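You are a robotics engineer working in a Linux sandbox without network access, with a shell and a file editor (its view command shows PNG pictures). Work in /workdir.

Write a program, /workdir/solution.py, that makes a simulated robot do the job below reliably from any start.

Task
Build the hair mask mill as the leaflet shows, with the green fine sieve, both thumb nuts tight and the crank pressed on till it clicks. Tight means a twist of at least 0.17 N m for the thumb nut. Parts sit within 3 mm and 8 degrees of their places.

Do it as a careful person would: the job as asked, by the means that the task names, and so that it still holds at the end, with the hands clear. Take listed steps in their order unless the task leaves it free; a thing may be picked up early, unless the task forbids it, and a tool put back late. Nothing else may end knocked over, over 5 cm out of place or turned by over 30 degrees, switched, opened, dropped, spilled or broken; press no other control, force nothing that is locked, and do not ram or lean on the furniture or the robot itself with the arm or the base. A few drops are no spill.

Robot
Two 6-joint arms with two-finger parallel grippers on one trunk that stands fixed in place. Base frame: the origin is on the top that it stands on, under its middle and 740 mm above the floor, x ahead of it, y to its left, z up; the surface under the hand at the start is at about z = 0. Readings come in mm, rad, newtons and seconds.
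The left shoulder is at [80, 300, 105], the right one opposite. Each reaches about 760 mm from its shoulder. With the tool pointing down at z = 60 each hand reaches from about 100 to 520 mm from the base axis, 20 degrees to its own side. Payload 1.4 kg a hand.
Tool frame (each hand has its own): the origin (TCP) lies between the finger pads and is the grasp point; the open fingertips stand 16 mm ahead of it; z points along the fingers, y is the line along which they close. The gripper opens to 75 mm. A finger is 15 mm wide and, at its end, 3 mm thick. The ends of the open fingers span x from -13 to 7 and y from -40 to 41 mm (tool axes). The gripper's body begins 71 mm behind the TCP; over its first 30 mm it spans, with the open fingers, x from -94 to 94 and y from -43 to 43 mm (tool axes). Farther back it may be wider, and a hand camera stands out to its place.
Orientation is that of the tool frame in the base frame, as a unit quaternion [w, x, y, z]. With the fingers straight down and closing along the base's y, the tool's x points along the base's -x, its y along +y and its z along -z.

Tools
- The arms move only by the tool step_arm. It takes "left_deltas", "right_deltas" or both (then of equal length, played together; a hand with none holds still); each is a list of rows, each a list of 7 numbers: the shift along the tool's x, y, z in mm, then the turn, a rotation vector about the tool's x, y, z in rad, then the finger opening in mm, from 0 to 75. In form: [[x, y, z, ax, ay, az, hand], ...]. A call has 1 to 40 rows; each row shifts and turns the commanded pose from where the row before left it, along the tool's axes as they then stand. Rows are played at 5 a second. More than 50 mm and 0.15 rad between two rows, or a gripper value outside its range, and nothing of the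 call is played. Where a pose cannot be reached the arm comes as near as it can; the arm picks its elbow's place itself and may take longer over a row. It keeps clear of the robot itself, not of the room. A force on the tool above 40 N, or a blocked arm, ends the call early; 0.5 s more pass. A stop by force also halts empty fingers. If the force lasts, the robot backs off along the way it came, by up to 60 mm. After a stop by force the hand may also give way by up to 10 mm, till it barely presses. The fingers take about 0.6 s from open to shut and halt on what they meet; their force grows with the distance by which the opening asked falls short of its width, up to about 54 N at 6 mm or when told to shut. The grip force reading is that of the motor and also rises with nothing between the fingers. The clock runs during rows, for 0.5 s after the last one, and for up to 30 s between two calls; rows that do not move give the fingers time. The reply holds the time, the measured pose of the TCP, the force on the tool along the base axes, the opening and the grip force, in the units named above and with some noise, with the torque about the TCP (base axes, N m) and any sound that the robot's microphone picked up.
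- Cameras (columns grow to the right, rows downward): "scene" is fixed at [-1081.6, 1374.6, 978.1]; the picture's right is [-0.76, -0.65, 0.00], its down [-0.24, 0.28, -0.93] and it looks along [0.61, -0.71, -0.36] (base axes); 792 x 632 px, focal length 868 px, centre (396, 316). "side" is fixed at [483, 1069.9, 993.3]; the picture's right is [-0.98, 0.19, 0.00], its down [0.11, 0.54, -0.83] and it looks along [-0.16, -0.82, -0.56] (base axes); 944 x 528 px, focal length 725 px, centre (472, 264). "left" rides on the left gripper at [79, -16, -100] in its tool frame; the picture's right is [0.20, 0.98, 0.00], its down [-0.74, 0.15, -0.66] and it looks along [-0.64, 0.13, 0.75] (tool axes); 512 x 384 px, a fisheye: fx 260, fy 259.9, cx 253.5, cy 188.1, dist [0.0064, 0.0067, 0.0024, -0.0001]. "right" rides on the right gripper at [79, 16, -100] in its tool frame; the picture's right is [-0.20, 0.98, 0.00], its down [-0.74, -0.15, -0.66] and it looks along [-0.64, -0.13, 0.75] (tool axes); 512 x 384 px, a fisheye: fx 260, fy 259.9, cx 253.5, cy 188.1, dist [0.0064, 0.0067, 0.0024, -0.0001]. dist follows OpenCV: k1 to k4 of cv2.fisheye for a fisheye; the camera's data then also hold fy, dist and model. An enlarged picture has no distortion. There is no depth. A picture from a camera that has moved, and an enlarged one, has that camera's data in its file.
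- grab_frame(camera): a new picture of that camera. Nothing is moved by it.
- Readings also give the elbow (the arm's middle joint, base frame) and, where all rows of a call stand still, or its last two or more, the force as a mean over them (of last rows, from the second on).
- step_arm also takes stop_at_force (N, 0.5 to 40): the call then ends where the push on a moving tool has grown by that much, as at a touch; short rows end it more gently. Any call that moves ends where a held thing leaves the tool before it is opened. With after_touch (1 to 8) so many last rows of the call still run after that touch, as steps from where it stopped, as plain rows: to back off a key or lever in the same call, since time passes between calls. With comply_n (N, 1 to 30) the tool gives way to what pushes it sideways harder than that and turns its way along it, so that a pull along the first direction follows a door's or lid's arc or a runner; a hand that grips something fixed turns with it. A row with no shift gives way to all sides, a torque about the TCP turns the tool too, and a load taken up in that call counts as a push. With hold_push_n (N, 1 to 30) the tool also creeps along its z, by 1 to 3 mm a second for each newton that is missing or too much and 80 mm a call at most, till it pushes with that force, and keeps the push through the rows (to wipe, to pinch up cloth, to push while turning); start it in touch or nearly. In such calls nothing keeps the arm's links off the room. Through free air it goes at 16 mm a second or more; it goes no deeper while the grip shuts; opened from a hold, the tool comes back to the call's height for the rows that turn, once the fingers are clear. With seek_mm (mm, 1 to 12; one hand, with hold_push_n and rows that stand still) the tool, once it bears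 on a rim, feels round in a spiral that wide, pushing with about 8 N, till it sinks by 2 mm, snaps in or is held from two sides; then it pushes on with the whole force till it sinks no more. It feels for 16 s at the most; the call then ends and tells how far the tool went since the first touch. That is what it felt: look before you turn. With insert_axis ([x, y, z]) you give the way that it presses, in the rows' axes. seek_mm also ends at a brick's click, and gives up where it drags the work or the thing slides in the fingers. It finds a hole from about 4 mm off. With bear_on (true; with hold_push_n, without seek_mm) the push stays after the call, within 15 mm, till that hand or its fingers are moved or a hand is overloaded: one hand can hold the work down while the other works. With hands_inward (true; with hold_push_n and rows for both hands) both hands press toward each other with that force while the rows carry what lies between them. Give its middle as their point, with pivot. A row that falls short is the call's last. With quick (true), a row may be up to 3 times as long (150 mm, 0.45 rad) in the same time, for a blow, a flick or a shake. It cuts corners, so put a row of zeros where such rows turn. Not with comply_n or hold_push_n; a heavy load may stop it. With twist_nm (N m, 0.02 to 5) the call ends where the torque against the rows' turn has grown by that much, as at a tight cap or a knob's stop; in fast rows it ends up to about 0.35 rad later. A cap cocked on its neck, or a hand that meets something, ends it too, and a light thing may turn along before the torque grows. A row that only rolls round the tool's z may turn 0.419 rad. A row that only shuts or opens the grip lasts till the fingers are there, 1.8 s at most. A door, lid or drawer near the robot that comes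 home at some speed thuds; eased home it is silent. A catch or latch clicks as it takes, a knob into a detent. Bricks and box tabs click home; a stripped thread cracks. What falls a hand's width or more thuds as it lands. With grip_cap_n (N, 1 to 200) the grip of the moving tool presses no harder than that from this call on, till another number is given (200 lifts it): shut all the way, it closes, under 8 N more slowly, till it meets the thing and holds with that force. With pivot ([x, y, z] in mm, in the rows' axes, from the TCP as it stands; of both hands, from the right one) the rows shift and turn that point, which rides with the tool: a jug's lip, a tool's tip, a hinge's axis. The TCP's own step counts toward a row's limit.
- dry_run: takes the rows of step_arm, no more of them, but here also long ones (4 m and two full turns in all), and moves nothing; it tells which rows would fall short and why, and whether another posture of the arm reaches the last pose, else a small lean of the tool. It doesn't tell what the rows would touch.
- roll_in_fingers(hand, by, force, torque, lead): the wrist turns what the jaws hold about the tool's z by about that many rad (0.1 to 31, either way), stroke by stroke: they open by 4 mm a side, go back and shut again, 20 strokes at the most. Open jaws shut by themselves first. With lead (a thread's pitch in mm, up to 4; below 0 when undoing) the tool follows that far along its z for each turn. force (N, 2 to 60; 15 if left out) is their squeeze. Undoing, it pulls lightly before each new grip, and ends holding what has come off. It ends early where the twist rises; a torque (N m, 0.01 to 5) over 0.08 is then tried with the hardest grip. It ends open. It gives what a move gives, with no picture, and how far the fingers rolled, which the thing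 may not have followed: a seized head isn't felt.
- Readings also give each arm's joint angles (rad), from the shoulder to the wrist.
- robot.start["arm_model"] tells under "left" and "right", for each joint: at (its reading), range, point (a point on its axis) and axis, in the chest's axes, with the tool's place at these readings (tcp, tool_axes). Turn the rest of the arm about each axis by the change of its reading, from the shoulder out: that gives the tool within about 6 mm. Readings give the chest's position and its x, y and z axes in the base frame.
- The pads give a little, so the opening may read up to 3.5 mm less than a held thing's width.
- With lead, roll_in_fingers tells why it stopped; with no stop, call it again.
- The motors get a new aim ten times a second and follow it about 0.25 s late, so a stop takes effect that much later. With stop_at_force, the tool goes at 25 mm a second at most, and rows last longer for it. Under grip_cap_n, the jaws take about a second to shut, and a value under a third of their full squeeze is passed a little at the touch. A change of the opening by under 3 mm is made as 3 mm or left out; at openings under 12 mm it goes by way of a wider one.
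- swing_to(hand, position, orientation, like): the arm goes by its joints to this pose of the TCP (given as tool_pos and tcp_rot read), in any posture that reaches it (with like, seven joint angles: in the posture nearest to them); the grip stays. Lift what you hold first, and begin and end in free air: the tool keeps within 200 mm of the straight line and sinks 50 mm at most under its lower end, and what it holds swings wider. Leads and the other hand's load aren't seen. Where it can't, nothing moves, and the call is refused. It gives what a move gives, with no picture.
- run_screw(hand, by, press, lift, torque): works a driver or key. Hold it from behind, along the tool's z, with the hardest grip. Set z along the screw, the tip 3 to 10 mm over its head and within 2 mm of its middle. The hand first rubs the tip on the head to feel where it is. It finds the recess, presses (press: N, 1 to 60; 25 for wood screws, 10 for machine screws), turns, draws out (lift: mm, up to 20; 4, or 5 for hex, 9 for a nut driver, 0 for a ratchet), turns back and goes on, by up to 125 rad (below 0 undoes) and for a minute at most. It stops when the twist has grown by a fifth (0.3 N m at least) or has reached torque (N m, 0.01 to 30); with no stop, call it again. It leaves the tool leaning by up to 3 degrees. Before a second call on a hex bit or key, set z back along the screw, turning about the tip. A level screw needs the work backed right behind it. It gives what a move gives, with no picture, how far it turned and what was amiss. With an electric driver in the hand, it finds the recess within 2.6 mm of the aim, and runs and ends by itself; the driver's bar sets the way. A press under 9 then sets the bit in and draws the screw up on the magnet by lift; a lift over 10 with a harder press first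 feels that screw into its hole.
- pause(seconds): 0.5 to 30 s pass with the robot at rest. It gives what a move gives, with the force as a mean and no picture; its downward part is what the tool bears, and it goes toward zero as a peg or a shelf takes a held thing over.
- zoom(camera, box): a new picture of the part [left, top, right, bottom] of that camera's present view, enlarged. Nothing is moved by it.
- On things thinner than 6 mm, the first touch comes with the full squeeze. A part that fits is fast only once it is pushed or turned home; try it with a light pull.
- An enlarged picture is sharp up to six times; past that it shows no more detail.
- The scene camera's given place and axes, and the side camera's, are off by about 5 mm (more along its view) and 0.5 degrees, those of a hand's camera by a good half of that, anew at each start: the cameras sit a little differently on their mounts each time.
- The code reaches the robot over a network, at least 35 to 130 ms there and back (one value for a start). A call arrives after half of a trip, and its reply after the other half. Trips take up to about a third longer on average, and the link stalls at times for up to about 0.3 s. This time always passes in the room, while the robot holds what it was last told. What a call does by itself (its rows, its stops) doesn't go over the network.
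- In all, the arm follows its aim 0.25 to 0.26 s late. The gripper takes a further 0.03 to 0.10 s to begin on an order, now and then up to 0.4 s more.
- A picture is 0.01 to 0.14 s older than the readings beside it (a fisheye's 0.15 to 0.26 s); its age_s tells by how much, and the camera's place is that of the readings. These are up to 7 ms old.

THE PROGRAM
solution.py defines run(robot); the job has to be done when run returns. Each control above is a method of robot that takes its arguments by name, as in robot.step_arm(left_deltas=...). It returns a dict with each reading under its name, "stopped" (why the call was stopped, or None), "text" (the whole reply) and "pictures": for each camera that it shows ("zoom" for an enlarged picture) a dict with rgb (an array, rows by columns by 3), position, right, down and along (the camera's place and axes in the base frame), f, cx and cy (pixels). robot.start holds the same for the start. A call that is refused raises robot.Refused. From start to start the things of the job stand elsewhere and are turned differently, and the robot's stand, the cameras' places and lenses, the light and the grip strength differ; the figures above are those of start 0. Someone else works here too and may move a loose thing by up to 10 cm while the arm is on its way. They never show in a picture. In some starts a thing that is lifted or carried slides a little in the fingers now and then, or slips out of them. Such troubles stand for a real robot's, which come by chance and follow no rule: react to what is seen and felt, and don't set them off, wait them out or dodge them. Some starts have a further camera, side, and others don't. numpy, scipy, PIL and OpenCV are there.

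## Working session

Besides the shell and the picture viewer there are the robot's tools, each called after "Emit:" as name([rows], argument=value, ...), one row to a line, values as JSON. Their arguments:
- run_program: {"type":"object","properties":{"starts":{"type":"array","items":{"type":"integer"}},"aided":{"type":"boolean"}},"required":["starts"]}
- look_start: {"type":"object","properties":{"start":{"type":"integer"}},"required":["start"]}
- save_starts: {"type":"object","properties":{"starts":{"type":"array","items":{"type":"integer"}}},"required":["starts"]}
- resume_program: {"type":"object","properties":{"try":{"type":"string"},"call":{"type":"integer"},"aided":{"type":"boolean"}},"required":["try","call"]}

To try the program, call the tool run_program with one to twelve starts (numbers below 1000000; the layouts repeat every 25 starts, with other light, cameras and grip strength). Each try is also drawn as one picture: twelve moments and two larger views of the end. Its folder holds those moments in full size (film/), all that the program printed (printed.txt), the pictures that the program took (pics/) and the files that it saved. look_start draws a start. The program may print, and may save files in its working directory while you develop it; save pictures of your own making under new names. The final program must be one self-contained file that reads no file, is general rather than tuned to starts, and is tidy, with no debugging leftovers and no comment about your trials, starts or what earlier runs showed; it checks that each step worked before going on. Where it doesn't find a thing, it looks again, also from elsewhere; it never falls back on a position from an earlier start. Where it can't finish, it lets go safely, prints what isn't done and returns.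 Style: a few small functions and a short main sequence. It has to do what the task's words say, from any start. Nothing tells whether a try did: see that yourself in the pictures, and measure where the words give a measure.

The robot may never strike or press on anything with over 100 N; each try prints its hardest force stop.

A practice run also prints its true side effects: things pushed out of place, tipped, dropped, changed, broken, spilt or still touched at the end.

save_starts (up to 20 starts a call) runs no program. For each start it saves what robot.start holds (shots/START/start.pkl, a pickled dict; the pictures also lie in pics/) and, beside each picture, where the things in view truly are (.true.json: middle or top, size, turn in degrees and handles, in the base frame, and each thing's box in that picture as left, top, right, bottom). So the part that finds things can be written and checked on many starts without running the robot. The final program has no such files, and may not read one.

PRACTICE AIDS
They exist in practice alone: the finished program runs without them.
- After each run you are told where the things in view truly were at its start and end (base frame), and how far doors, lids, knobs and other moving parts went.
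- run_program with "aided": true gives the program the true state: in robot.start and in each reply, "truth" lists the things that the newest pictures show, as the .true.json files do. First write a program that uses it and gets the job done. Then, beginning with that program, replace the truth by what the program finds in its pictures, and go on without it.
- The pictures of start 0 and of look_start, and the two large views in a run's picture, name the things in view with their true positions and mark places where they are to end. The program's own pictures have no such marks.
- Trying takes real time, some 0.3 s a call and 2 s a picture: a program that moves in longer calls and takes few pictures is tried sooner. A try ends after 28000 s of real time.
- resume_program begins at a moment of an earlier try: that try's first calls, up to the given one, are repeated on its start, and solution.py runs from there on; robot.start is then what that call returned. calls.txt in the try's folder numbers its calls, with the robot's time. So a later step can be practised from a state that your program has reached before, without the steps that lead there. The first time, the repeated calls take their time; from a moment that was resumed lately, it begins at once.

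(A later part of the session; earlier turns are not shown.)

```bash
cd /workdir && cat src/6_scene.py
```

```text
# ---------------------------------------------------------------- the scene

MODEL_ERROR = np.diag(spread(.1, .1, .1, .1, .1, .1) ** 2)
GOOD_FIT = .42
CELLS = np.moveaxis(np.mgrid[-20:760:10, -880:760:10, 4:480:10], 0, -1).astype(float)
ON_TABLE = spread(100, 100, .2, .15, .15, 20)


class Part:
    """A part of the mill. It lies on the table, or its parent is the stand or the arm that holds it."""

    def __init__(self, kind, belief):
        self.kind, self.shape, self.belief = kind, kind.shape, belief
        self.own, self.parent, self.place, self.score = belief.add(ON_TABLE), None, None, 1.
        self.size = belief.add(np.array([.15 / min(self.shape.radius, 50)]))

    @property
    def slots(self):
        return np.r_[self.own, self.parent.slots] if self.parent else self.own

    def pose(self, x=None):
        x = self.belief.x if x is None else x
        T = about(apply(self.place, self.shape.middle), twist(x[self.own])) @ self.place
        return self.parent.pose(x) @ T if self.parent else T

    def put(self, parent, place, sigmas):
        self.parent, self.place = parent, place
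        self.belief.fade(self.own, 0, sigmas)

    def hand_over(self, parent, sigmas):
        """Tie the part to another parent where it is, and allow for a little movement."""
        belief = self.belief
        T, before = belief.predict(self.pose, self.slots, belief.x)
        self.parent, self.place, belief.x[self.own] = parent, inv(parent.pose()) @ T if parent else T, 0
        after, F = belief.predict(self.pose, self.slots, belief.x)[1], np.eye(len(belief.x))
        F[self.own] += np.linalg.solve(after[:, self.own], before - after)
        belief.P = F @ belief.P @ F.T
        belief.loosen(self.own, sigmas)

    def seen_in(self, picture):
        """The part's pose in a camera's frame as a function of the corrections, and the slots that matter."""
        def model(x):
            T = inv(picture.arm.camera(x, picture.q)) @ self.pose(x)
            return shift(*apply(T, self.shape.middle) * -x[self.size]) @ T

        return model, np.union1d(picture.arm.slots, np.r_[self.slots, self.size])

    def gap(self, T, U):
        return norm(apply(T - U, [[0, 0, 0], self.shape.middle]), axis=1).max()

    def twin(self, T, reference):
        """Of the poses that look the same as T, the one nearest to the reference."""
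        R = inv(T) @ reference
        angle = np.arctan2(R[1, 0] - R[0, 1], R[0, 0] + R[1, 1])
        step = 2 * np.pi / self.kind.folds if self.kind.folds else 1e-6
        return T @ turn("z", np.round(angle / step) * step)


def patches(tint):
    """The outline of each tinted patch, and how far it reaches in the directions of the compass."""
    for level in (.5, .75, 1, 1.25, 1.5):
        mask = cv2.morphologyEx((tint > level).astype(np.uint8), cv2.MORPH_CLOSE, np.ones((3, 3)))
        outlines, nesting = cv2.findContours(mask, cv2.RETR_CCOMP, cv2.CHAIN_APPROX_NONE)
        for k, outline in enumerate(outlines):
            if len(outline) > 14 and nesting[0, k, 3] < 0:
                yield (outline[:, 0] @ COMPASS.T).max(0) + .5, outline


def share_around(mask, outline):
    """How much of a band round an outline lies in a mask."""
    inside = cv2.fillConvexPoly(np.zeros(mask.shape, np.uint8), cv2.convexHull(outline), 1)
    return mask[cv2.dilate(inside, np.ones((17, 17))) > cv2.dilate(inside, np.ones((7, 7)))].mean()


def guesses(part, picture):
    """(Quality, pose) for each way that the part on the table would explain a patch of its colour."""
    camera, wood = picture.arm.camera(part.belief.x, picture.q), picture.wood(-.25)
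    for reach, outline in patches(part.kind.tint(*picture.colours)):
        pixel = reach @ COMPASS * 2 / len(COMPASS)
        ray, reach = camera[:3, :3] @ picture.ray(pixel), reach - COMPASS @ pixel
        for rest in part.kind.rests:
            middle = apply(rest, part.shape.patch).mean(0)
            distance = (middle[2] - camera[2, 3]) / min(ray[2], -.01)
            if distance > 700 or not .3 < reach.mean() * distance / picture.focal[0] / part.shape.radius < 1.5:
                continue
            spot = camera[:3, 3] + distance * ray - [0, 0, middle[2]]
            poses = np.array([shift(*spot) @ turn("z", a) @ shift(-middle[0], -middle[1]) @ rest
                              for a in np.arange(0, 360, 6) * DEG])
            seen = inv(camera) @ poses
            points = part.shape.patch @ seen[:, :3, :3].transpose(0, 2, 1) + seen[:, None, :3, 3]
            miss = (picture.project(points) @ COMPASS.T).max(1) - COMPASS @ pixel - reach
            off = miss @ COMPASS * 2 / len(COMPASS)
            miss -= off @ COMPASS.T
            error = np.hypot(miss.std(1), .4 * miss.mean(1)) / (.6 + .04 * reach.mean())
            for k in {error[:30].argmin(), 30 + error[30:].argmin()} if part.kind.folds == 1 else [error.argmin()]:
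                back = camera[:3, :3] @ picture.ray(pixel - off[k])
                move = back * distance * ray[2] / back[2] - distance * ray
                if error[k] < 2:
                    yield share_around(wood, outline) * np.exp(-.5 * error[k] ** 2), shift(*move) @ poses[k]


class Scene:
    """The arms and the parts, and what the cameras tell about them."""

    def __init__(self, robot):
        self.belief = Filter()
        self.arms = [Arm(robot, "right", -1, self.belief), Arm(robot, "left", 1, self.belief)]
        self.parts = [Part(kind, self.belief) for kind in KIT]
        self.stand, self.room, self.free, self.shunned = self.parts[0], None, np.zeros(CELLS.shape[:3], bool), []

    def known(self):
        return [part for part in self.parts if part.place is not None]

    def screens(self, picture, part):
        """What may hide a part in a picture, with its pose in the camera's frame."""
        x = self.belief.x
        eye, tool = inv(picture.arm.camera(x, picture.q)), picture.arm.pose(x, picture.q)
        sight = unit(apply(eye @ part.pose(), part.shape.middle))
        things = [(fingers(round(picture.width)), eye @ tool), (BODY, eye @ tool)]
        things += [(other.shape, eye @ other.pose()) for other in self.known() if other is not part]
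        return [(shape, T) for shape, T in things
                if norm(np.cross(apply(T, shape.middle), sight)) < shape.radius + part.shape.radius]

    def fit(self, part, pictures, starts=()):
        """The best plausible fit of a part to pictures from one place, begun where it is expected and at starts."""
        pictures[0].arm.drift(pictures[0].q)
        expected, J = self.belief.predict(*part.seen_in(pictures[0]), self.belief.x)
        S = J @ self.belief.P @ J.T + MODEL_ERROR
        stiffness, screens = np.linalg.inv(S), self.screens(pictures[0], part)

        def surprise(T, slack):
            v = untwist(inv(expected) @ T)
            return v @ np.linalg.solve(S + np.diag(slack ** 2), v)

        reach = np.clip(2 * np.sqrt(np.trace(S[:3, :3]) / 2), 1.5, min(6, part.shape.radius / 4))
        starts = [expected] + [part.twin(expected @ inv(part.pose()) @ T, expected) for T in starts]
        fits = [fit_edges(pictures, part.shape, T, expected, stiffness, screens, reach)
                for T in starts if surprise(T, spread(3, 3, 3, 3, 3, 6)) < 30]
        return max((fit for fit in fits if surprise(fit.pose, np.zeros(6)) < 40),
                   key=lambda fit: fit.score, default=Fit(expected))

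    def observe(self, part, pictures, starts=(), jump=None):
        """Correct the belief by a part's edges, allowing that it made a jump. Tells whether they were seen."""
        fit = self.fit(part, pictures, starts)
        if jump is not None and fit.score < max(part.score - .05, GOOD_FIT + .03):
            before = self.belief.P.copy()
            self.belief.loosen(part.own, jump)
            others = [shift(*step) @ part.pose() for step in np.r_[np.eye(3), -np.eye(3)] * jump[:3]]
            moved = self.fit(part, pictures, [*starts, *others])
            fit, self.belief.P = (moved, self.belief.P) if moved.score > max(fit.score + .06, GOOD_FIT) else (fit, before)
        if fit.score > GOOD_FIT:
            part.score = fit.score
            self.belief.update(*part.seen_in(pictures[0]), fit, MODEL_ERROR)
        return fit.score > GOOD_FIT

    def sightings(self, part, picture):
        """(Weight, pose) for each free place on the table where a picture seems to show a part."""
        taken, found = [other.pose() for other in self.known() if other is not part], []
        for quality, T in sorted(guesses(part, picture), key=lambda guess: -guess[0]):
            if quality > .1 and all(part.gap(T, U) > 8 for U in taken):
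                taken.append(T)
                part.put(None, T, ON_TABLE)
                found.append((np.sqrt(quality) * (self.fit(part, [picture]).score - GOOD_FIT), T))
        return [(weight, T) for weight, T in found if weight > 0]

    def find(self, part, pictures):
        """Search pictures for a part on the table and take the place that they agree on most."""
        found, near = [self.sightings(part, picture) for picture in pictures], max(12, .4 * part.shape.radius)
        ranked = [(weight + sum(max((w for w, U in some if part.gap(T, U) < near), default=0) for some in found), k, T)
                  for k, some in enumerate(found) for weight, T in some]
        part.place = None
        if ranked:
            _, first, T = max(ranked, key=lambda entry: entry[0])
            part.put(None, T, ON_TABLE)
            for k in sorted(range(len(pictures)), key=lambda k: (k != first, not found[k])):
                self.observe(part, [pictures[k]], [U for _, U in found[k]])
        return bool(ranked)

    def balance(self, pictures):
        """Learn the colour that each camera sees the wood in."""
        spots = box(np.arange(100, 450, 10), np.arange(-300, 300, 10), [0])
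        for arm in self.arms:
            colours = []
            for picture in (picture for picture in pictures if picture.arm is arm):
                X = apply(inv(arm.camera(self.belief.x, picture.q)), spots)
                colours += list(picture.rgb[tuple(picture.project(X[picture.shows(X)]).astype(int).T[::-1])])
            colours = np.array(colours, float)
            arm.wood = np.median(colours[colours[:, 1] > .7 * np.percentile(colours[:, 1], 75)], 0)

    def meet_fingers(self, picture):
        """Learn how a camera sits on its hand from a picture of the open fingers."""
        arm = picture.arm

        def model(x):
            return inv(arm.mount @ twist(x[arm.errors[3]]))

        expected, J = self.belief.predict(model, arm.errors[3], self.belief.x)
        stiffness = np.linalg.inv(J @ self.belief.P @ J.T + MODEL_ERROR)
        fit = max((fit_edges([picture], fingers(round(picture.width, 1)), shift(*off) @ expected, expected, stiffness, (), 2.5)
                   for off in box((-3, 0, 3), (-3, 0, 3), (-5, 0, 5))), key=lambda fit: fit.score)
        if fit.score > .36:
            self.belief.update(model, arm.errors[3], fit, 9 * MODEL_ERROR)
        return fit.score > .36

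    def carve(self, pictures):
        """Map the other things in the room: they may be wherever no camera saw past to the bare table."""
        cells, free = CELLS, self.free
        for picture in pictures:
            grain = cv2.morphologyEx(picture.wood(.03).astype(np.uint8), cv2.MORPH_CLOSE, np.ones((35, 35)))
            bare = binary_erosion(picture.wood(-.3) & (grain > 0), iterations=2)
            X = apply(inv(picture.arm.camera(self.belief.x, picture.q)), cells[:, :, :30])
            shown = picture.shows(X)
            free[:, :, :30][shown] |= bare[tuple(picture.project(X[shown]).astype(int).T[::-1])]
        footprints = np.concatenate([apply(part.pose(), part.shape.points)[:, :2] for part in self.known()])
        free[cKDTree(footprints).query(cells[:, :, 0, :2])[0] < 28] = True
        x, y, z = np.moveaxis(cells, -1, 0)
        free |= (x < 140) & (abs(y) < 400) & (z > 110) & ((abs(y) > 25) | (x > 45 - .3 * z))  # over the robot's own feet
        solid = ~np.logical_or.accumulate(free, axis=2)
        self.room = cKDTree(cells[solid & ~binary_erosion(solid, border_value=1)])
```

```bash
cd /workdir && cat src/7_planning.py
```

```text
# ---------------------------------------------------------------- planning

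def balls(xs, ys, zs, radius):
    return np.array([(*centre, radius) for centre in box(xs, ys, zs)], float)


LINK_BALLS = (balls([0], [0], (170, 220, 264), 42), balls((50, 100, 150, 200, 245), [0], [60], 36),
              np.r_[balls((0, 40, 74), [0], [0], 36), balls([74], [0], (45, 80), 32)])
BODY_BALLS = np.r_[balls((-80, -55, -30, -5), (-38, -13, 13, 38), [-85], 14), balls((40, 65), (-10, 10), [-105], 15),
                   balls([92], (-16, 16), [-112], 19), balls([-44], [0], (-115, -145), 32)]
FINGER_PLANES = [block.hull.equations for block in finger_blocks(1, 0)]
PARKED = np.array([0, -.6, 1.95, 1.3, 0, 0])
SHOULDER = np.eye(6)[1]
BLOCKED, DETOUR = 30, 5
HOVER = 4


def folding(side, q):
    """How far the hand is from where the robot no longer lets it come nearer to its own upper arm."""
    upper, _, _, tool = links(side, q)
    X = apply(inv(upper) @ tool, [[65, -20 * side, -156], [-39, 0, -150]])
    return (norm(X - np.clip(X, [12, 0, 70], [12, 0, 264]), axis=1) - [72, 138]).min()


class Space:
    """What an arm has to keep clear of while it handles a part."""

    def __init__(self, scene, arm, part=None):
        self.scene, self.arm = scene, arm
        lying = [other for other in scene.known() if other is not part and other.parent is not arm]
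        self.points = np.concatenate([apply(other.pose(), other.shape.points[::2]) for other in lying] + [[[0, 0, -99]]])
        self.tree = cKDTree(self.points)
        self.partner = self.balls(scene.arms[arm is scene.arms[0]], PARKED, 40)[1]

    def balls(self, arm, q, opening):
        """The tool's pose, and balls that cover the arm down to the roots of the fingers."""
        frames = arm.frames(self.scene.belief.x, q)
        hand = np.r_[BODY_BALLS, balls((-75, -50, -25, -2), (-opening / 2 - 15, opening / 2 + 15), [-66], 12)]
        return frames[3], np.concatenate([np.c_[apply(T, B[:, :3]), B[:, 3]] for T, B in zip(frames, (*LINK_BALLS, hand))])

    def crowding(self, q, opening, width, margin, load=np.zeros((0, 3))):
        """0 where the arm, its fingers between two openings and a load have room; BLOCKED where they touch."""
        tool, B = self.balls(self.arm, q, opening)
        X = apply(inv(tool), self.points[abs(self.points - tool[:3, 3]).max(1) < 100])
        X[:, 1] = abs(X[:, 1]) - np.clip(abs(X[:, 1]) - 1, width / 2, opening / 2)
        tips = apply(tool, np.r_[box((-6, 7), (-opening / 2 - 2, opening / 2 + 2), [FINGERTIP]), load])
        near = min((X @ E[:, :3].T + E[:, 3]).max(1).min(initial=99) for E in FINGER_PLANES)
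        near = min(near, self.tree.query(tips, distance_upper_bound=50)[0].min())
        body = min((self.tree.query(B[:, :3], distance_upper_bound=90)[0] - B[:, 3]).min(), (B[:, 2] - B[:, 3]).min())
        room = (self.scene.room.query(np.r_[B[:, :3], tips], distance_upper_bound=90)[0] - np.r_[B[:, 3], tips[:, 0] * 0]).min()
        partner = (norm(B[:, None, :3] - self.partner[:, :3], axis=2) - B[:, 3:] - self.partner[:, 3]).min()
        fold = folding(self.arm.side, q)
        ratios = np.array([near / margin, tips[:, 2].min() / margin if margin > 10 else 1, body / (margin + 12),
                           room / (margin + 15), partner / 60, fold / 30])
        return 3 * (np.maximum(1 - ratios, 0) ** 2).sum() + BLOCKED * (min(near, body, tips[:, 2].min(), fold - 6) < .3)

    def route(self, goal, opening):
        """Corners of a roomy way to some joint angles: up by the shoulder, across and down."""
        load = np.vstack([np.zeros((0, 3))] + [apply(inv(self.arm.pose()) @ part.pose(), part.shape.points[::25])
                                               for part in self.scene.known() if part.parent is self.arm])
        start, lifts = self.arm.q, (0, .15, .3, .5)
        routes = [[start - a * SHOULDER, goal - b * SHOULDER, goal] for a in lifts for b in lifts]
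        routes += [[start - a * SHOULDER, np.r_[start[0], PARKED[1:4], start[4:]], np.r_[goal[0], PARKED[1:4], goal[4:]],
                    goal - a * SHOULDER, goal] for a in lifts[1:3]]

        def cost(route):
            path = [q for a, b in zip([start, *route], route) if norm(a - b) for q in between(a, b, .07)]
            return sum(.05 + self.crowding(q, opening, opening, 25, load) for q in path)

        return min((route for route in routes if min(map(leeway, route)) > -DEG), key=cost)


@dataclass
class Hold:
    """An arm holding a part at a pose."""
    arm: Arm
    grip: Grip
    pose: np.ndarray
    cost: float


def headroom(part, pose, grip):
    """How far the tool has to rise for the fingertips to clear a part."""
    return apply(pose, part.shape.points)[:, 2].max() - apply(pose @ grip.tool, [0, 0, FINGERTIP])[2] + 15


def holds(spaces, part, pose, ways, rise=0):
    """For each (arm, grip), the best way to hold a part at a pose and to lift it all but straight by rise."""
    best, turns = {}, part.kind.folds or 24
    for arm, grip in ways:
        options = []
        for k in range(turns):
            T = pose @ turn("z", 2 * np.pi * k / turns)
            T = T @ grip.tilt if grip.tilt is not None and T[2, 2] > .9 else T
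            q = arm.reading(T @ grip.tool)
            if leeway(q) > -3 * DEG and q[3] > 1 or leeway(q) > 2 * DEG:
                room = min(leeway(q), leeway(arm.reading(shift(z=rise) @ T @ grip.tool))) if rise else leeway(q)
                options.append((grip.cost + 4 * max(1 - room / (12 * DEG), 0) ** 2 + .1 * norm(q[4:]) ** 2, T))
        least = BLOCKED
        for cost, T in sorted(options, key=lambda option: option[0]):
            cost += 8 * sum(other is arm and norm(untwist(inv(U) @ T @ grip.tool) / spread(25, 25, 25, 25, 25, 25)) < 1
                            for other, U in spaces[arm].scene.shunned)
            if cost < least:
                qs = [arm.reach(shift(z=z) @ T @ grip.tool) for z in np.linspace(0, max(headroom(part, T, grip), rise + 15), 3)]
                cost += max(BLOCKED if q is None else spaces[arm].crowding(q, grip.opening, grip.width, 6) for q in qs)
            if cost < least:
                least, best[arm, grip] = cost, Hold(arm, grip, T, cost)
    return best


def leading(options, count):
    """The cheapest few holds of each arm."""
    keys = sorted(options, key=lambda key: options[key].cost)
    return {key: options[key] for arm in {arm for arm, _ in keys} for key in [k for k in keys if k[0] is arm][:count]}


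def cheapest(picks, puts):
    """The best pair of holds with one arm and grip, and its cost."""
    pairs = [(picks[key].cost + puts[key].cost, picks[key], puts[key]) for key in picks if key in puts]
    return min(pairs, key=lambda pair: pair[0], default=(np.inf, None, None))


def free_spots(scene, space, part):
    """Places on the table with room for a part, those between it and the stand first."""
    spots = np.array(box(np.arange(140, 520, 35), np.arange(-560, 400, 35), [4]), float)
    room = np.minimum(scene.room.query(spots)[0], cKDTree(space.points * [1, 1, 0]).query(spots)[0]) - part.shape.radius
    way = norm(spots - part.pose()[:3, 3], axis=1) + 1.5 * norm(spots - scene.stand.pose()[:3, 3], axis=1)
    order = np.argsort(way - 6 * np.minimum(room, 60))
    return spots[order[room[order] > 18]] * [1, 1, 0]


def plan(scene, part, seats):
    """How to pick a part and where to put it: on a seat, or else on the table from where it can go on."""
    spaces = {arm: Space(scene, arm, part) for arm in scene.arms}
    ways = list(itertools.product(scene.arms, part.kind.grips))
    picks, puts = holds(spaces, part, part.pose(), ways), {}
    for seat in seats:
        fitting = [(arm, grip) for arm, grip in ways if grip.tilt is None]
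        for key, hold in holds(spaces, part, seat, fitting, part.kind.mouths[0][0] + HOVER).items():
            puts[key] = min(hold, puts.get(key, hold), key=lambda hold: hold.cost)
    if not picks or not puts:
        raise Trouble(f"no way to {'pick' if puts else 'fit'} the {part.kind.name}")
    best = cheapest(picks, puts)
    picks, puts = leading(picks, 4), leading(puts, 4)
    least = [min(hold.cost for hold in options.values()) for options in (picks, puts)]
    for count, spot in enumerate(free_spots(scene, spaces[scene.arms[0]], part)):
        if best[0] < sum(least) + DETOUR + 1 + count / 6:
            break
        for yaw in np.arange(0, 360 / part.kind.folds, 30) * DEG if part.kind.folds else [0]:
            rest = shift(*spot) @ turn("z", yaw) @ shift(*-part.shape.middle[:2])
            cost, pick, put = cheapest(picks, holds(spaces, part, rest, picks))
            if cost + DETOUR + least[1] < best[0]:
                cost += DETOUR + min(cheapest(holds(spaces, part, rest, puts), puts)[0], least[1] + BLOCKED)
                best = min(best, (cost, pick, put), key=lambda option: option[0])
    if best[1] is None:
        raise Trouble(f"no way to bring the {part.kind.name} to the stand")
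    return best[1], best[2], best[2].pose[2, 3] > 10
```

```bash
cd /workdir && cat src/8_skills.py src/9_main.py; cat rig.py; cat dev.py; cat ed.py
```

```text
# ---------------------------------------------------------------- moving and looking

VIEWS = np.array([[-.05, -.24, 1.72, 1.37, .66, .82], [.82, .1, 1.07, 1.3, .45, 1.46], [.71, -.02, 1.78, .41, .46, 1.89],
                  [-.14, -.06, 1.73, 1.24, .58, 1.93], [.42, -.36, 1.98, 1.38, .56, 1.92],
                  [.16, -.81, 2.09, 1.08, -.49, 1.7], [.38, -.18, 1.92, 1.39, -.81, -1.7]])
FREE = 1e3
NUDGED = spread(4, 4, .2, .15, .15, 6)
SLID = spread(2.5, 2.5, 2.5, 5, 5, 5)


def travel(scene, arm, goal, opening=None):
    """Go through free air to some joint angles, after the other arm has made room."""
    other = scene.arms[arm is scene.arms[0]]
    if norm(other.q - PARKED) > .1:
        other.follow(Space(scene, other).route(PARKED, other.opening))
    if goal is None:
        raise Trouble(f"the {arm.name} arm cannot reach that far")
    arm.follow(Space(scene, arm).route(goal, max(arm.opening, opening or 0)), opening)


def views(scene):
    return [(arm, view * [-arm.side, 1, 1, 1, -arm.side, -arm.side]) for arm in scene.arms for view in VIEWS]


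def survey(scene):
    """Find all parts and map the room."""
    pictures = []
    for arm in scene.arms:
        arm.follow([arm.q - .35 * SHOULDER, PARKED])
        scene.meet_fingers(arm.zoom([150, 110, 370, 260]))
    for arm in scene.arms:
        for view in (view for other, view in views(scene) if other is arm):
            arm.follow([view], 0)
            pictures.append(arm.picture())
        arm.follow([PARKED])
    scene.balance(pictures)
    for part in scene.parts:
        scene.find(part, pictures)
    stand = scene.stand
    if stand.place is None:
        raise Trouble("the stand was not found")
    if stand.pose()[1, 0] > 0:
        stand.place = stand.place @ turn("z", np.pi)
    scene.carve(pictures)


def search(scene, part, near):
    """Look for a part from one viewpoint after another, those that show a place best first."""
    def remoteness(entry):
        X = apply(inv(entry[0].camera(scene.belief.x, entry[1])), near)
        return norm(X) * (1 + 2 * (1 - unit(X)[2])) + 150 * (norm(entry[0].q - PARKED) < .1)

    pictures = []
    for arm, view in sorted(views(scene), key=remoteness):
        travel(scene, arm, view, 0)
        pictures.append(arm.picture())
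        if len(pictures) in (2, 4, 8, 14) and scene.find(part, pictures):
            return scene.carve(pictures)
    raise Trouble(f"the {part.kind.name} was not found")


def look(arm, part, *more):
    """A plain picture, and one enlarged round a part and some more points."""
    return [arm.picture(), arm.picture(np.vstack([apply(part.pose(), part.shape.points), *more]))]


def spot(scene, arm, part):
    """Look closely at a part that is to be picked up, and give up if it is not where it was."""
    before, pictures = part.pose(), look(arm, part)
    if len(part.kind.rests) > 1 or not scene.observe(part, pictures, jump=NUDGED):
        scene.find(part, pictures)
    if part.place is None or part.gap(part.pose(), before) > 15:
        raise Trouble(f"the {part.kind.name} is not where it was")


# ---------------------------------------------------------------- handling

def pick(scene, part, hold):
    arm, grip = hold.arm, hold.grip

    def aim(rise):
        return shift(z=rise) @ part.twin(part.pose(), hold.pose) @ grip.tool

    rise = headroom(part, hold.pose, grip)
    travel(scene, arm, arm.reach(aim(rise)), grip.opening)
    spot(scene, arm, part)
    arm.glide(aim(rise - 5), aim(6))
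    if not scene.observe(part, look(arm, part), jump=NUDGED):
        raise Trouble(f"the {part.kind.name} is no longer between the fingers")
    arm.glide(aim(0))
    arm.settle(aim(0), [0, 0, FINGERTIP - 4], np.array([1, 1, 1, 25, 25, 25]), 1.5)
    arm.grip(0, grip_cap_n=part.kind.squeeze)
    if not -4.5 < arm.width - grip.width < 2.5:
        raise Trouble(f"the fingers missed the {part.kind.name}")
    held = inv(part.pose()) @ part.twin(part.pose(), hold.pose) @ grip.tool
    part.hand_over(arm, spread(.7, 2, .7, 2, 2, 2))
    scene.belief.insist(lambda x: inv(arm.pose(x)) @ part.pose(x) @ held, part.slots, spread(FREE, .3, FREE, .7, FREE, .7))
    arm.glide(shift(z=20) @ arm.pose())
    watch(scene, part, look(arm, part))


def watch(scene, part, pictures):
    """See how a part sits in the fingers."""
    if part.parent.width < 2.5:
        raise Trouble(f"the {part.kind.name} has slipped out of the fingers")
    scene.belief.loosen(part.own, spread(.15, .05, .15, .1, .4, .1))
    scene.observe(part, pictures, jump=SLID)


def carrying(part, pose):
    """The tool's pose that brings a held part to a pose."""
    return pose @ inv(part.pose()) @ part.parent.pose()


def let_go(part, hold, parent, sigmas):
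    """Open the fingers and rise clear of the part."""
    arm = hold.arm
    arm.grip(hold.grip.opening)
    part.hand_over(parent, sigmas)
    arm.glide(shift(z=headroom(part, hold.pose, hold.grip)) @ arm.pose())


def set_down(scene, part, hold):
    """Put a held part on the table."""
    arm = hold.arm
    pose = matching(part, hold.pose, hold)
    travel(scene, arm, arm.reach(carrying(part, shift(z=30) @ pose)))
    watch(scene, part, look(arm, part))
    arm.glide(carrying(part, shift(z=-2) @ pose))
    let_go(part, hold, None, NUDGED)
    x, y = part.pose()[:2, 3]
    part.put(None, shift(x, y) @ turn("z", np.arctan2(*part.pose()[1::-1, 0])), ON_TABLE)


def matching(part, pose, hold):
    """Of the poses that look the same as a pose, the one that has the tool as planned."""
    return part.twin(pose, hold.pose @ hold.grip.tool @ inv(hold.arm.pose()) @ part.pose())


def line_up(scene, part, hold, seat, mouth, guide, tolerance):
    """Bring a held part just over a mouth, so that the shoulder alone can sink it in. Gives the way down."""
    arm, stand = hold.arm, scene.stand
    for attempt in range(6):
        pose = matching(part, stand.pose() @ shift(z=mouth) @ seat, hold)
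        pictures = look(arm, part, apply(pose, part.shape.points))
        watch(scene, part, pictures)
        seen = [other for other in mounted(scene) if scene.observe(other, pictures, jump=NUDGED if other is stand else None)]
        if not seen:
            raise Trouble("the stand is not where it was")
        pose = matching(part, stand.pose() @ shift(z=mouth) @ seat, hold)
        if guide is not stand:
            axis = guide.pose()
            pose[:2, 3] = apply(axis, [0, 0, pose[2, 3] - axis[2, 3]])[:2]
        q, nose = arm.reach(carrying(part, pose)), (inv(arm.pose()) @ part.pose())[:3, 3]
        if q is None:
            raise Trouble(f"the {part.kind.name} cannot be brought to its seat")
        down = SHOULDER / norm(pose[:2, 3] - arm.frames(scene.belief.x, q)[0, :2, 3])
        goal = arm.pose(None, q - HOVER * down)
        weights = np.array([1, 1, .3, 12, 12, 50 if part.kind.folds == 2 else 8])
        if arm.miss(goal, nose, weights) < tolerance * (1.3 + .15 * attempt):
            break
        if arm.miss(goal, nose, weights) > 3:
            arm.glide(goal)
        arm.settle(goal, nose, weights, tolerance)
    return q, down


def mounted(scene):
    return [part for part in scene.parts if part is scene.stand or part.parent is scene.stand]


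def height(scene, part, seat):
    """How far a part is above its seat."""
    return (inv(scene.stand.pose() @ seat) @ part.pose())[2, 3]


def thread(scene, part, hold, seat, mouth, guide, tolerance):
    """Lower a held part through a mouth; where it catches on the rim, lift it and line it up anew."""
    arm, depth = hold.arm, min(mouth + 1, 8)
    for _ in range(5):
        q, down = line_up(scene, part, hold, seat, mouth, guide, tolerance)
        arm.follow([arm.q + down * (height(scene, part, seat) - mouth + depth)], speed=.02, learn=False)
        pictures = look(arm, part)
        watch(scene, part, pictures)
        scene.observe(scene.stand, pictures, jump=NUDGED)
        if height(scene, part, seat) < mouth - 2.5:
            return
        arm.follow([arm.q - down * (HOVER + 2)], learn=False)
    raise Trouble(f"the {part.kind.name} does not go on")


def start_nut(scene, part, hold, seat, mouth, guide, tolerance):
    line_up(scene, part, hold, seat, mouth, guide, tolerance)
    raise SystemExit


def fit_on(scene, part, hold):
    """Bring a held part onto its seat on the stand. Gives that seat."""
    arm, stand = hold.arm, scene.stand
    seat = min(part.kind.seats, key=lambda seat: norm((stand.pose() @ seat - hold.pose)[:3, 3]))

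    def aim(rise):
        return carrying(part, matching(part, stand.pose() @ shift(z=rise) @ seat, hold))

    entry = max(part.kind.mouths[0][0], 125 - seat[2, 3]) + 15
    travel(scene, arm, arm.reach(aim(entry)))
    pictures = look(arm, part, apply(stand.pose(), box((-POST_X, POST_X), [0], [STUD_TOP])))
    watch(scene, part, pictures)
    if not scene.observe(stand, pictures, jump=NUDGED):
        raise Trouble("the stand is not where it was")
    for mouth, name, tolerance in part.kind.mouths:
        arm.glide(aim(mouth + HOVER + 2))
        guide = next(other for other in scene.parts if other.kind.name == name)
        (start_nut if part.kind is THUMB_NUT else thread)(scene, part, hold, seat, mouth, guide, tolerance)
    return seat


def lower_home(scene, part, hold, seat):
    """Lower a part that is on its guide the rest of the way, and let it go."""
    arm = hold.arm
    rest = height(scene, part, seat)
    if rest > 1:
        arm.glide(shift(z=-rest - 1) @ arm.pose(), speed=.03, learn=False)
    let_go(part, hold, scene.stand, NUDGED)
    check(scene, arm, part, seat)


def check(scene, arm, part, seat):
    """Look whether a part sits on its seat."""
    part.put(scene.stand, part.twin(seat, inv(scene.stand.pose()) @ part.pose()), spread(.7, .7, .4, .7, .7, 3))
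    scene.belief.loosen(scene.stand.own, spread(.7, .7, 0, 0, 0, .5))
    pictures = look(arm, part)
    scene.observe(scene.stand, pictures, jump=NUDGED)
    if not scene.observe(part, pictures, jump=SLID) or height(scene, part, seat) > 2:
        raise Trouble(f"the {part.kind.name} does not sit on its seat")
# ---------------------------------------------------------------- the job

def mount(scene, part):
    near = scene.stand.pose()[:3, 3]
    for _ in range(6):
        try:
            if part.place is None:
                search(scene, part, near)
            near = part.pose()[:3, 3]
            taken = [other.pose()[:3, 3] for other in mounted(scene) if other.kind is part.kind]
            seats = [T for T in scene.stand.pose() @ part.kind.seats if all(norm(T[:3, 3] - spot) > 20 for spot in taken)]
            first, second, final = plan(scene, part, seats)
            pick(scene, part, first)
            if not final:
                set_down(scene, part, second)
                continue
            seat = fit_on(scene, part, second)
            return lower_home(scene, part, second, seat)
        except Trouble as trouble:
            print(trouble)
            if part.parent is not None:
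                raise
            scene.shunned.append((first.arm, first.pose @ first.grip.tool))
            first.arm.follow([first.arm.q - .2 * SHOULDER])
    raise Trouble("too many tries")


def run(robot):
    scene = Scene(robot)
    survey(scene)
    for part in scene.parts[1:]:
        mount(scene, part)
"""dev rig: loads src into module mill, logs, checkpoints"""
import sys,types,pickle,json,time,os,traceback,io,glob
sys.path.insert(0,'/workdir')
import numpy as np,cv2,dev
np.set_printoptions(precision=2,suppress=True,linewidth=220)
mill=types.ModuleType('mill');sys.modules['mill']=mill;dev.load(mill.__dict__)
m=mill
NAMES={'stand':'mill stand','cup':'catch cup','hopper':'mill hopper','paddle':'mill paddle'}
class Tap:
    def __init__(s,robot,n=0):
        s._r=robot;s.start=robot.start;s.Refused=robot.Refused;s.n=n;s.truth=robot.start.get('truth');s.last=robot.start;s.t=0;s.pics=0
    def __getattr__(s,k):
        f=getattr(s._r,k)
        def g(**kw):
            r=f(**kw);s.n+=1
            if r.get('truth'): s.truth=r['truth']
            if 't' in r: s.t=r['t'];s.last=r
            s.pics+=k in('zoom','grab_frame')
            if r.get('stopped') or 'ound' in r['text'] or 'out of reach' in r['text']: say('!!',k,[l for l in r['text'].split('\n') if not l.startswith(('left_','right_','chest','t:','truth'))])
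            return r
        return g
R=None;LOG=None;DEPTH=[0]
def say(*a,loud=False):
    line=f'{R.n if R else 0:4d} '+' '*DEPTH[0]+' '.join(str(x) for x in a)
    if LOG: LOG.write(line+'\n');LOG.flush()
    if loud or not LOG: print(line)
def consts():
    C={}
    for i,k in enumerate(m.KIT):
        C[f'k{i}']=k;C[f's{i}']=k.shape
        for j,g in enumerate(k.grips): C[f'g{i}_{j}']=g
    return C
def dumps(obj):
    ids={id(v):k for k,v in consts().items()};ids[id(R)]='robot';f=io.BytesIO()
    class Pk(pickle.Pickler):
        def persistent_id(s,o): return ids.get(id(o))
    Pk(f).dump(obj);return f.getvalue()
def loads(b):
    C=consts();C['robot']=R
    class Un(pickle.Unpickler):
        def persistent_load(s,k): return C[k]
    return Un(io.BytesIO(b)).load()
def checkpoint(tag,*obj):
    if R is None or not hasattr(R,'_r'): return
    os.makedirs('ck',exist_ok=True);open(f'ck/{R.n:04d}_{tag}.pkl','wb').write(dumps(obj))
def wrap(owner,name,before=None,after=None):
    f=getattr(owner,name,None)
    if f is None: return
    def g(*a,**k):
        if before: before(*a,**k)
        DEPTH[0]+=1;t=time.process_time();n=R.n if R else 0
        try: r=f(*a,**k)
        except m.Trouble as e:
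            DEPTH[0]-=1
            if not hasattr(e,'told'): e.told=1;say('TROUBLE in',name,e)
            raise
        DEPTH[0]-=1
        if after: after(r,time.process_time()-t,(R.n if R else 0)-n,*a,**k)
        return r
    setattr(owner,name,g)
def p6(T):
    v=m.untwist(T);return np.r_[v[:3],np.degrees(v[3:])].round(1)
def truth(part):
    ts=[t for t in (R.truth or []) if t['name']==NAMES.get(part.kind.name,part.kind.name)]
    if not ts or part.place is None: return None
    return min(ts,key=lambda t:m.norm(part.pose()[:3,3]-t['centre']))
def tr(part):
    t=truth(part);return '' if t is None else f"true {t['centre']} y{t['yaw']} t{t.get('tilt')}"
def overlay(scene,pic):
    im=pic.rgb[...,::-1].copy();eye=m.inv(pic.arm.camera(scene.belief.x,pic.q))
    for p in scene.known():
        T=eye@p.pose()
        if not pic.shows(m.apply(T,p.shape.points[::10])).any(): continue
        X=m.apply(T,m.visible_edges(p.shape,T,scene.screens(pic,p))[:,:3])
        for u in pic.project(X[pic.shows(X)]): cv2.circle(im,tuple(np.round(u*8).astype(int)),5,(0,0,255),-1,cv2.LINE_AA,3)
    return im
LAST={}
def instrument():
    def fit_after(r,t,n,sc,part,pics,*a,**k): LAST['fit']=r.score;LAST.setdefault('fits',[]).append(round(float(r.score),2))
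    wrap(m.Scene,'fit',None,fit_after)
    def ob_before(sc,part,pics,*a,**k):
        LAST['fits']=[];LAST['before']=part.seen_in(pics[0])[0](sc.belief.x)
        if CFG.get('keep') and len(pics)>1 and LAST.get('kept') is not pics:
            LAST['kept']=pics;import copy;s2=copy.copy(sc);s2.room=s2.free=None;checkpoint('look',s2,part,pics)
    def ob_after(r,t,n,sc,part,pics,*a,**k):
        if sc.room is None: return
        T=part.seen_in(pics[0])[0](sc.belief.x);d=m.apply(T-LAST['before'],part.shape.middle)
        say('obs',part.kind.name,r,LAST['fits'],'move',d.round(1),p6(m.inv(LAST['before'])@T)[3:],f'{t:.1f}s')
        LAST['pics']=pics,sc
    wrap(m.Scene,'observe',ob_before,ob_after)
    wrap(m.Scene,'find',None,lambda r,t,n,sc,part,pics:say('find',part.kind.name,r,part.pose()[:3,3].round(0) if r else '',tr(part),f'{t:.1f}s'))
    wrap(m.Arm,'settle',lambda arm,*a:LAST.update(miss=arm.miss(*a[:3])),lambda r,t,n,arm,*a:say('settle',f"{LAST['miss']:.2f} -> {arm.miss(*a[:3]):.2f} in {n}"))
    def nudged(r,t,n,arm,step):
        if LOG: open('nudges.txt','a').write(json.dumps([arm.name,*(np.degrees(v).round(3).tolist() for v in (step,arm.q-LAST['q'],LAST['kick'],arm.lag,LAST['aim']-LAST['q']))])+'\n')
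    wrap(m.Arm,'nudge',lambda arm,step:LAST.update(q=arm.q,kick=arm.kick.copy(),aim=arm.aim),nudged)
    wrap(m.Arm,'grip',None,lambda r,t,n,arm,o,**k:say('grip',o,'->',arm.width,R.last[arm.name+'_grip_force']))
    wrap(m.Arm,'follow',None,lambda r,t,n,arm,c,*a,**k:say('follow',arm.name,np.array(c[-1]),'err',np.degrees(arm.q-c[-1]).round(1),'F',R.last[arm.name+'_wrist_force']))
    def hs(h): return f"{h.arm.name} z{(h.pose@h.grip.tool)[:3,2]} y{(h.pose@h.grip.tool)[:3,1]} at {h.pose[:3,3].round(0)} c{h.cost:.1f}"
    wrap(m,'plan',None,lambda r,t,n,sc,part,*a:say('plan',part.kind.name,hs(r[0]),'->',hs(r[1]),f'{t:.1f}s'))
    wrap(m.Space,'route',None,lambda r,t,n,*a:say('route',len(r),f'{t:.1f}s'))
    def snap(*a,**k):
        if 'pics' in LAST and LOG:
            pics,sc=LAST.pop('pics');os.makedirs('ov',exist_ok=True)
            cv2.imwrite(f'ov/{LAST["n"]:04d}.jpg',np.hstack([np.pad(i,((0,512-i.shape[0]),(0,0),(0,0))) for i in (overlay(sc,p) for p in pics)]))
        LAST['n']=R.n+2
    if CFG.get('overlay',1):
        wrap(m,'look',snap);wrap(m.Arm,'send',lambda *a,**k:snap() if 'pics' in LAST else None);LAST['snap']=snap
    for name in ('pick','fit_on','start_nut','thread','set_down','lower_home','screw_on','tighten','press_on'):
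        wrap(m,name,lambda sc,part,*a,name=name:(checkpoint(name,sc,part,*a),say(name.upper(),part.kind.name,tr(part))))
    wrap(m,'height',None,lambda r,t,n,sc,part,seat:say('rel',part.kind.name,p6(m.inv(part.twin(sc.stand.pose()@seat,part.pose()))@part.pose()),tr(part)))
    wrap(m,'mount',lambda sc,part:(checkpoint('mount%d'%sc.parts.index(part),sc,part),say('MOUNT',part.kind.name,f't={R.t:.0f} cpu={time.process_time():.0f}')))
CFG={}
def run(robot,main=None):
    global R,LOG
    CFG.update(json.load(open('/workdir/cfg.json')))
    R=Tap(robot);LOG=open('log.txt','w');instrument();t0=time.time()
    try:
        if robot.start['t']>.5:
            src=[d for d in CFG['from'] if abs(call_time(*d)-robot.start['t'])<.11][0]
            R.n=src[1];f=sorted(glob.glob(f'/workdir/runs/{src[0]}/ck/{src[1]:04d}_{src[2]}*.pkl'))[-1]
            main(*loads(open(f,'rb').read()))
        else: m.run(R)
    except (Exception,SystemExit) as e:
        say('END',traceback.format_exc() if not isinstance(e,m.Trouble) else e,loud=True)
    finally:
        if 'snap' in LAST: LAST['snap']()
        say(f'calls {R.n} pics {R.pics} t {R.t:.0f} wall {time.time()-t0:.0f} cpu {time.process_time():.0f}',loud=True)
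def call_time(run,n,*a):
    return float([l.split()[1] for l in open(f'/workdir/runs/{run}/calls.txt') if l.split()[0]==str(n)][0])
import glob,os,pickle,sys
def source(): return '\n\n'.join(open(f).read() for f in sorted(glob.glob('/workdir/src/*.py')))
def load(g):
    for f in sorted(glob.glob('/workdir/src/*.py')): exec(compile(open(f).read(),f,'exec'),g)
def sub(f,a,b):
    s=open(f).read(); assert s.count(a)==1,(f,a,s.count(a)); open(f,'w').write(s.replace(a,b))
def between(f,a,b,new):
    s=open(f).read(); i=s.index(a); j=s.index(b,i) if b else len(s); open(f,'w').write(s[:i]+new+s[j:])
G,S,C,F,A,SC,P,K,M=['src/%s.py'%n for n in ('1_geometry','2_shapes','3_camera','4_filter','5_arm','6_scene','7_planning','8_skills','9_main')]
```

```bash
cd /workdir; ls runs; cat cfg.json; cat solution.py; ls pics | head -80
```

```text
002_start1
004_start19
005_start19
006_start1
007_start1
008_start17
009_start14
010_start14
010_start19
011_start14
011_start19
012_start14
012_start19
013_start12
013_start21
013_start3
013_start9
014_start11
014_start12
014_start14
014_start21
014_start22
014_start3
014_start5
014_start9
015_start14
015_start22
016_start22
016_start9
017_start14
017_start22
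{"from":[],"keep":1}
import sys;sys.path.insert(0,'/workdir')
import rig
def run(robot): rig.run(robot)
a.png
leaf.png
m_right.png
m_scene.png
z0.png
z1.png
z2.png
```

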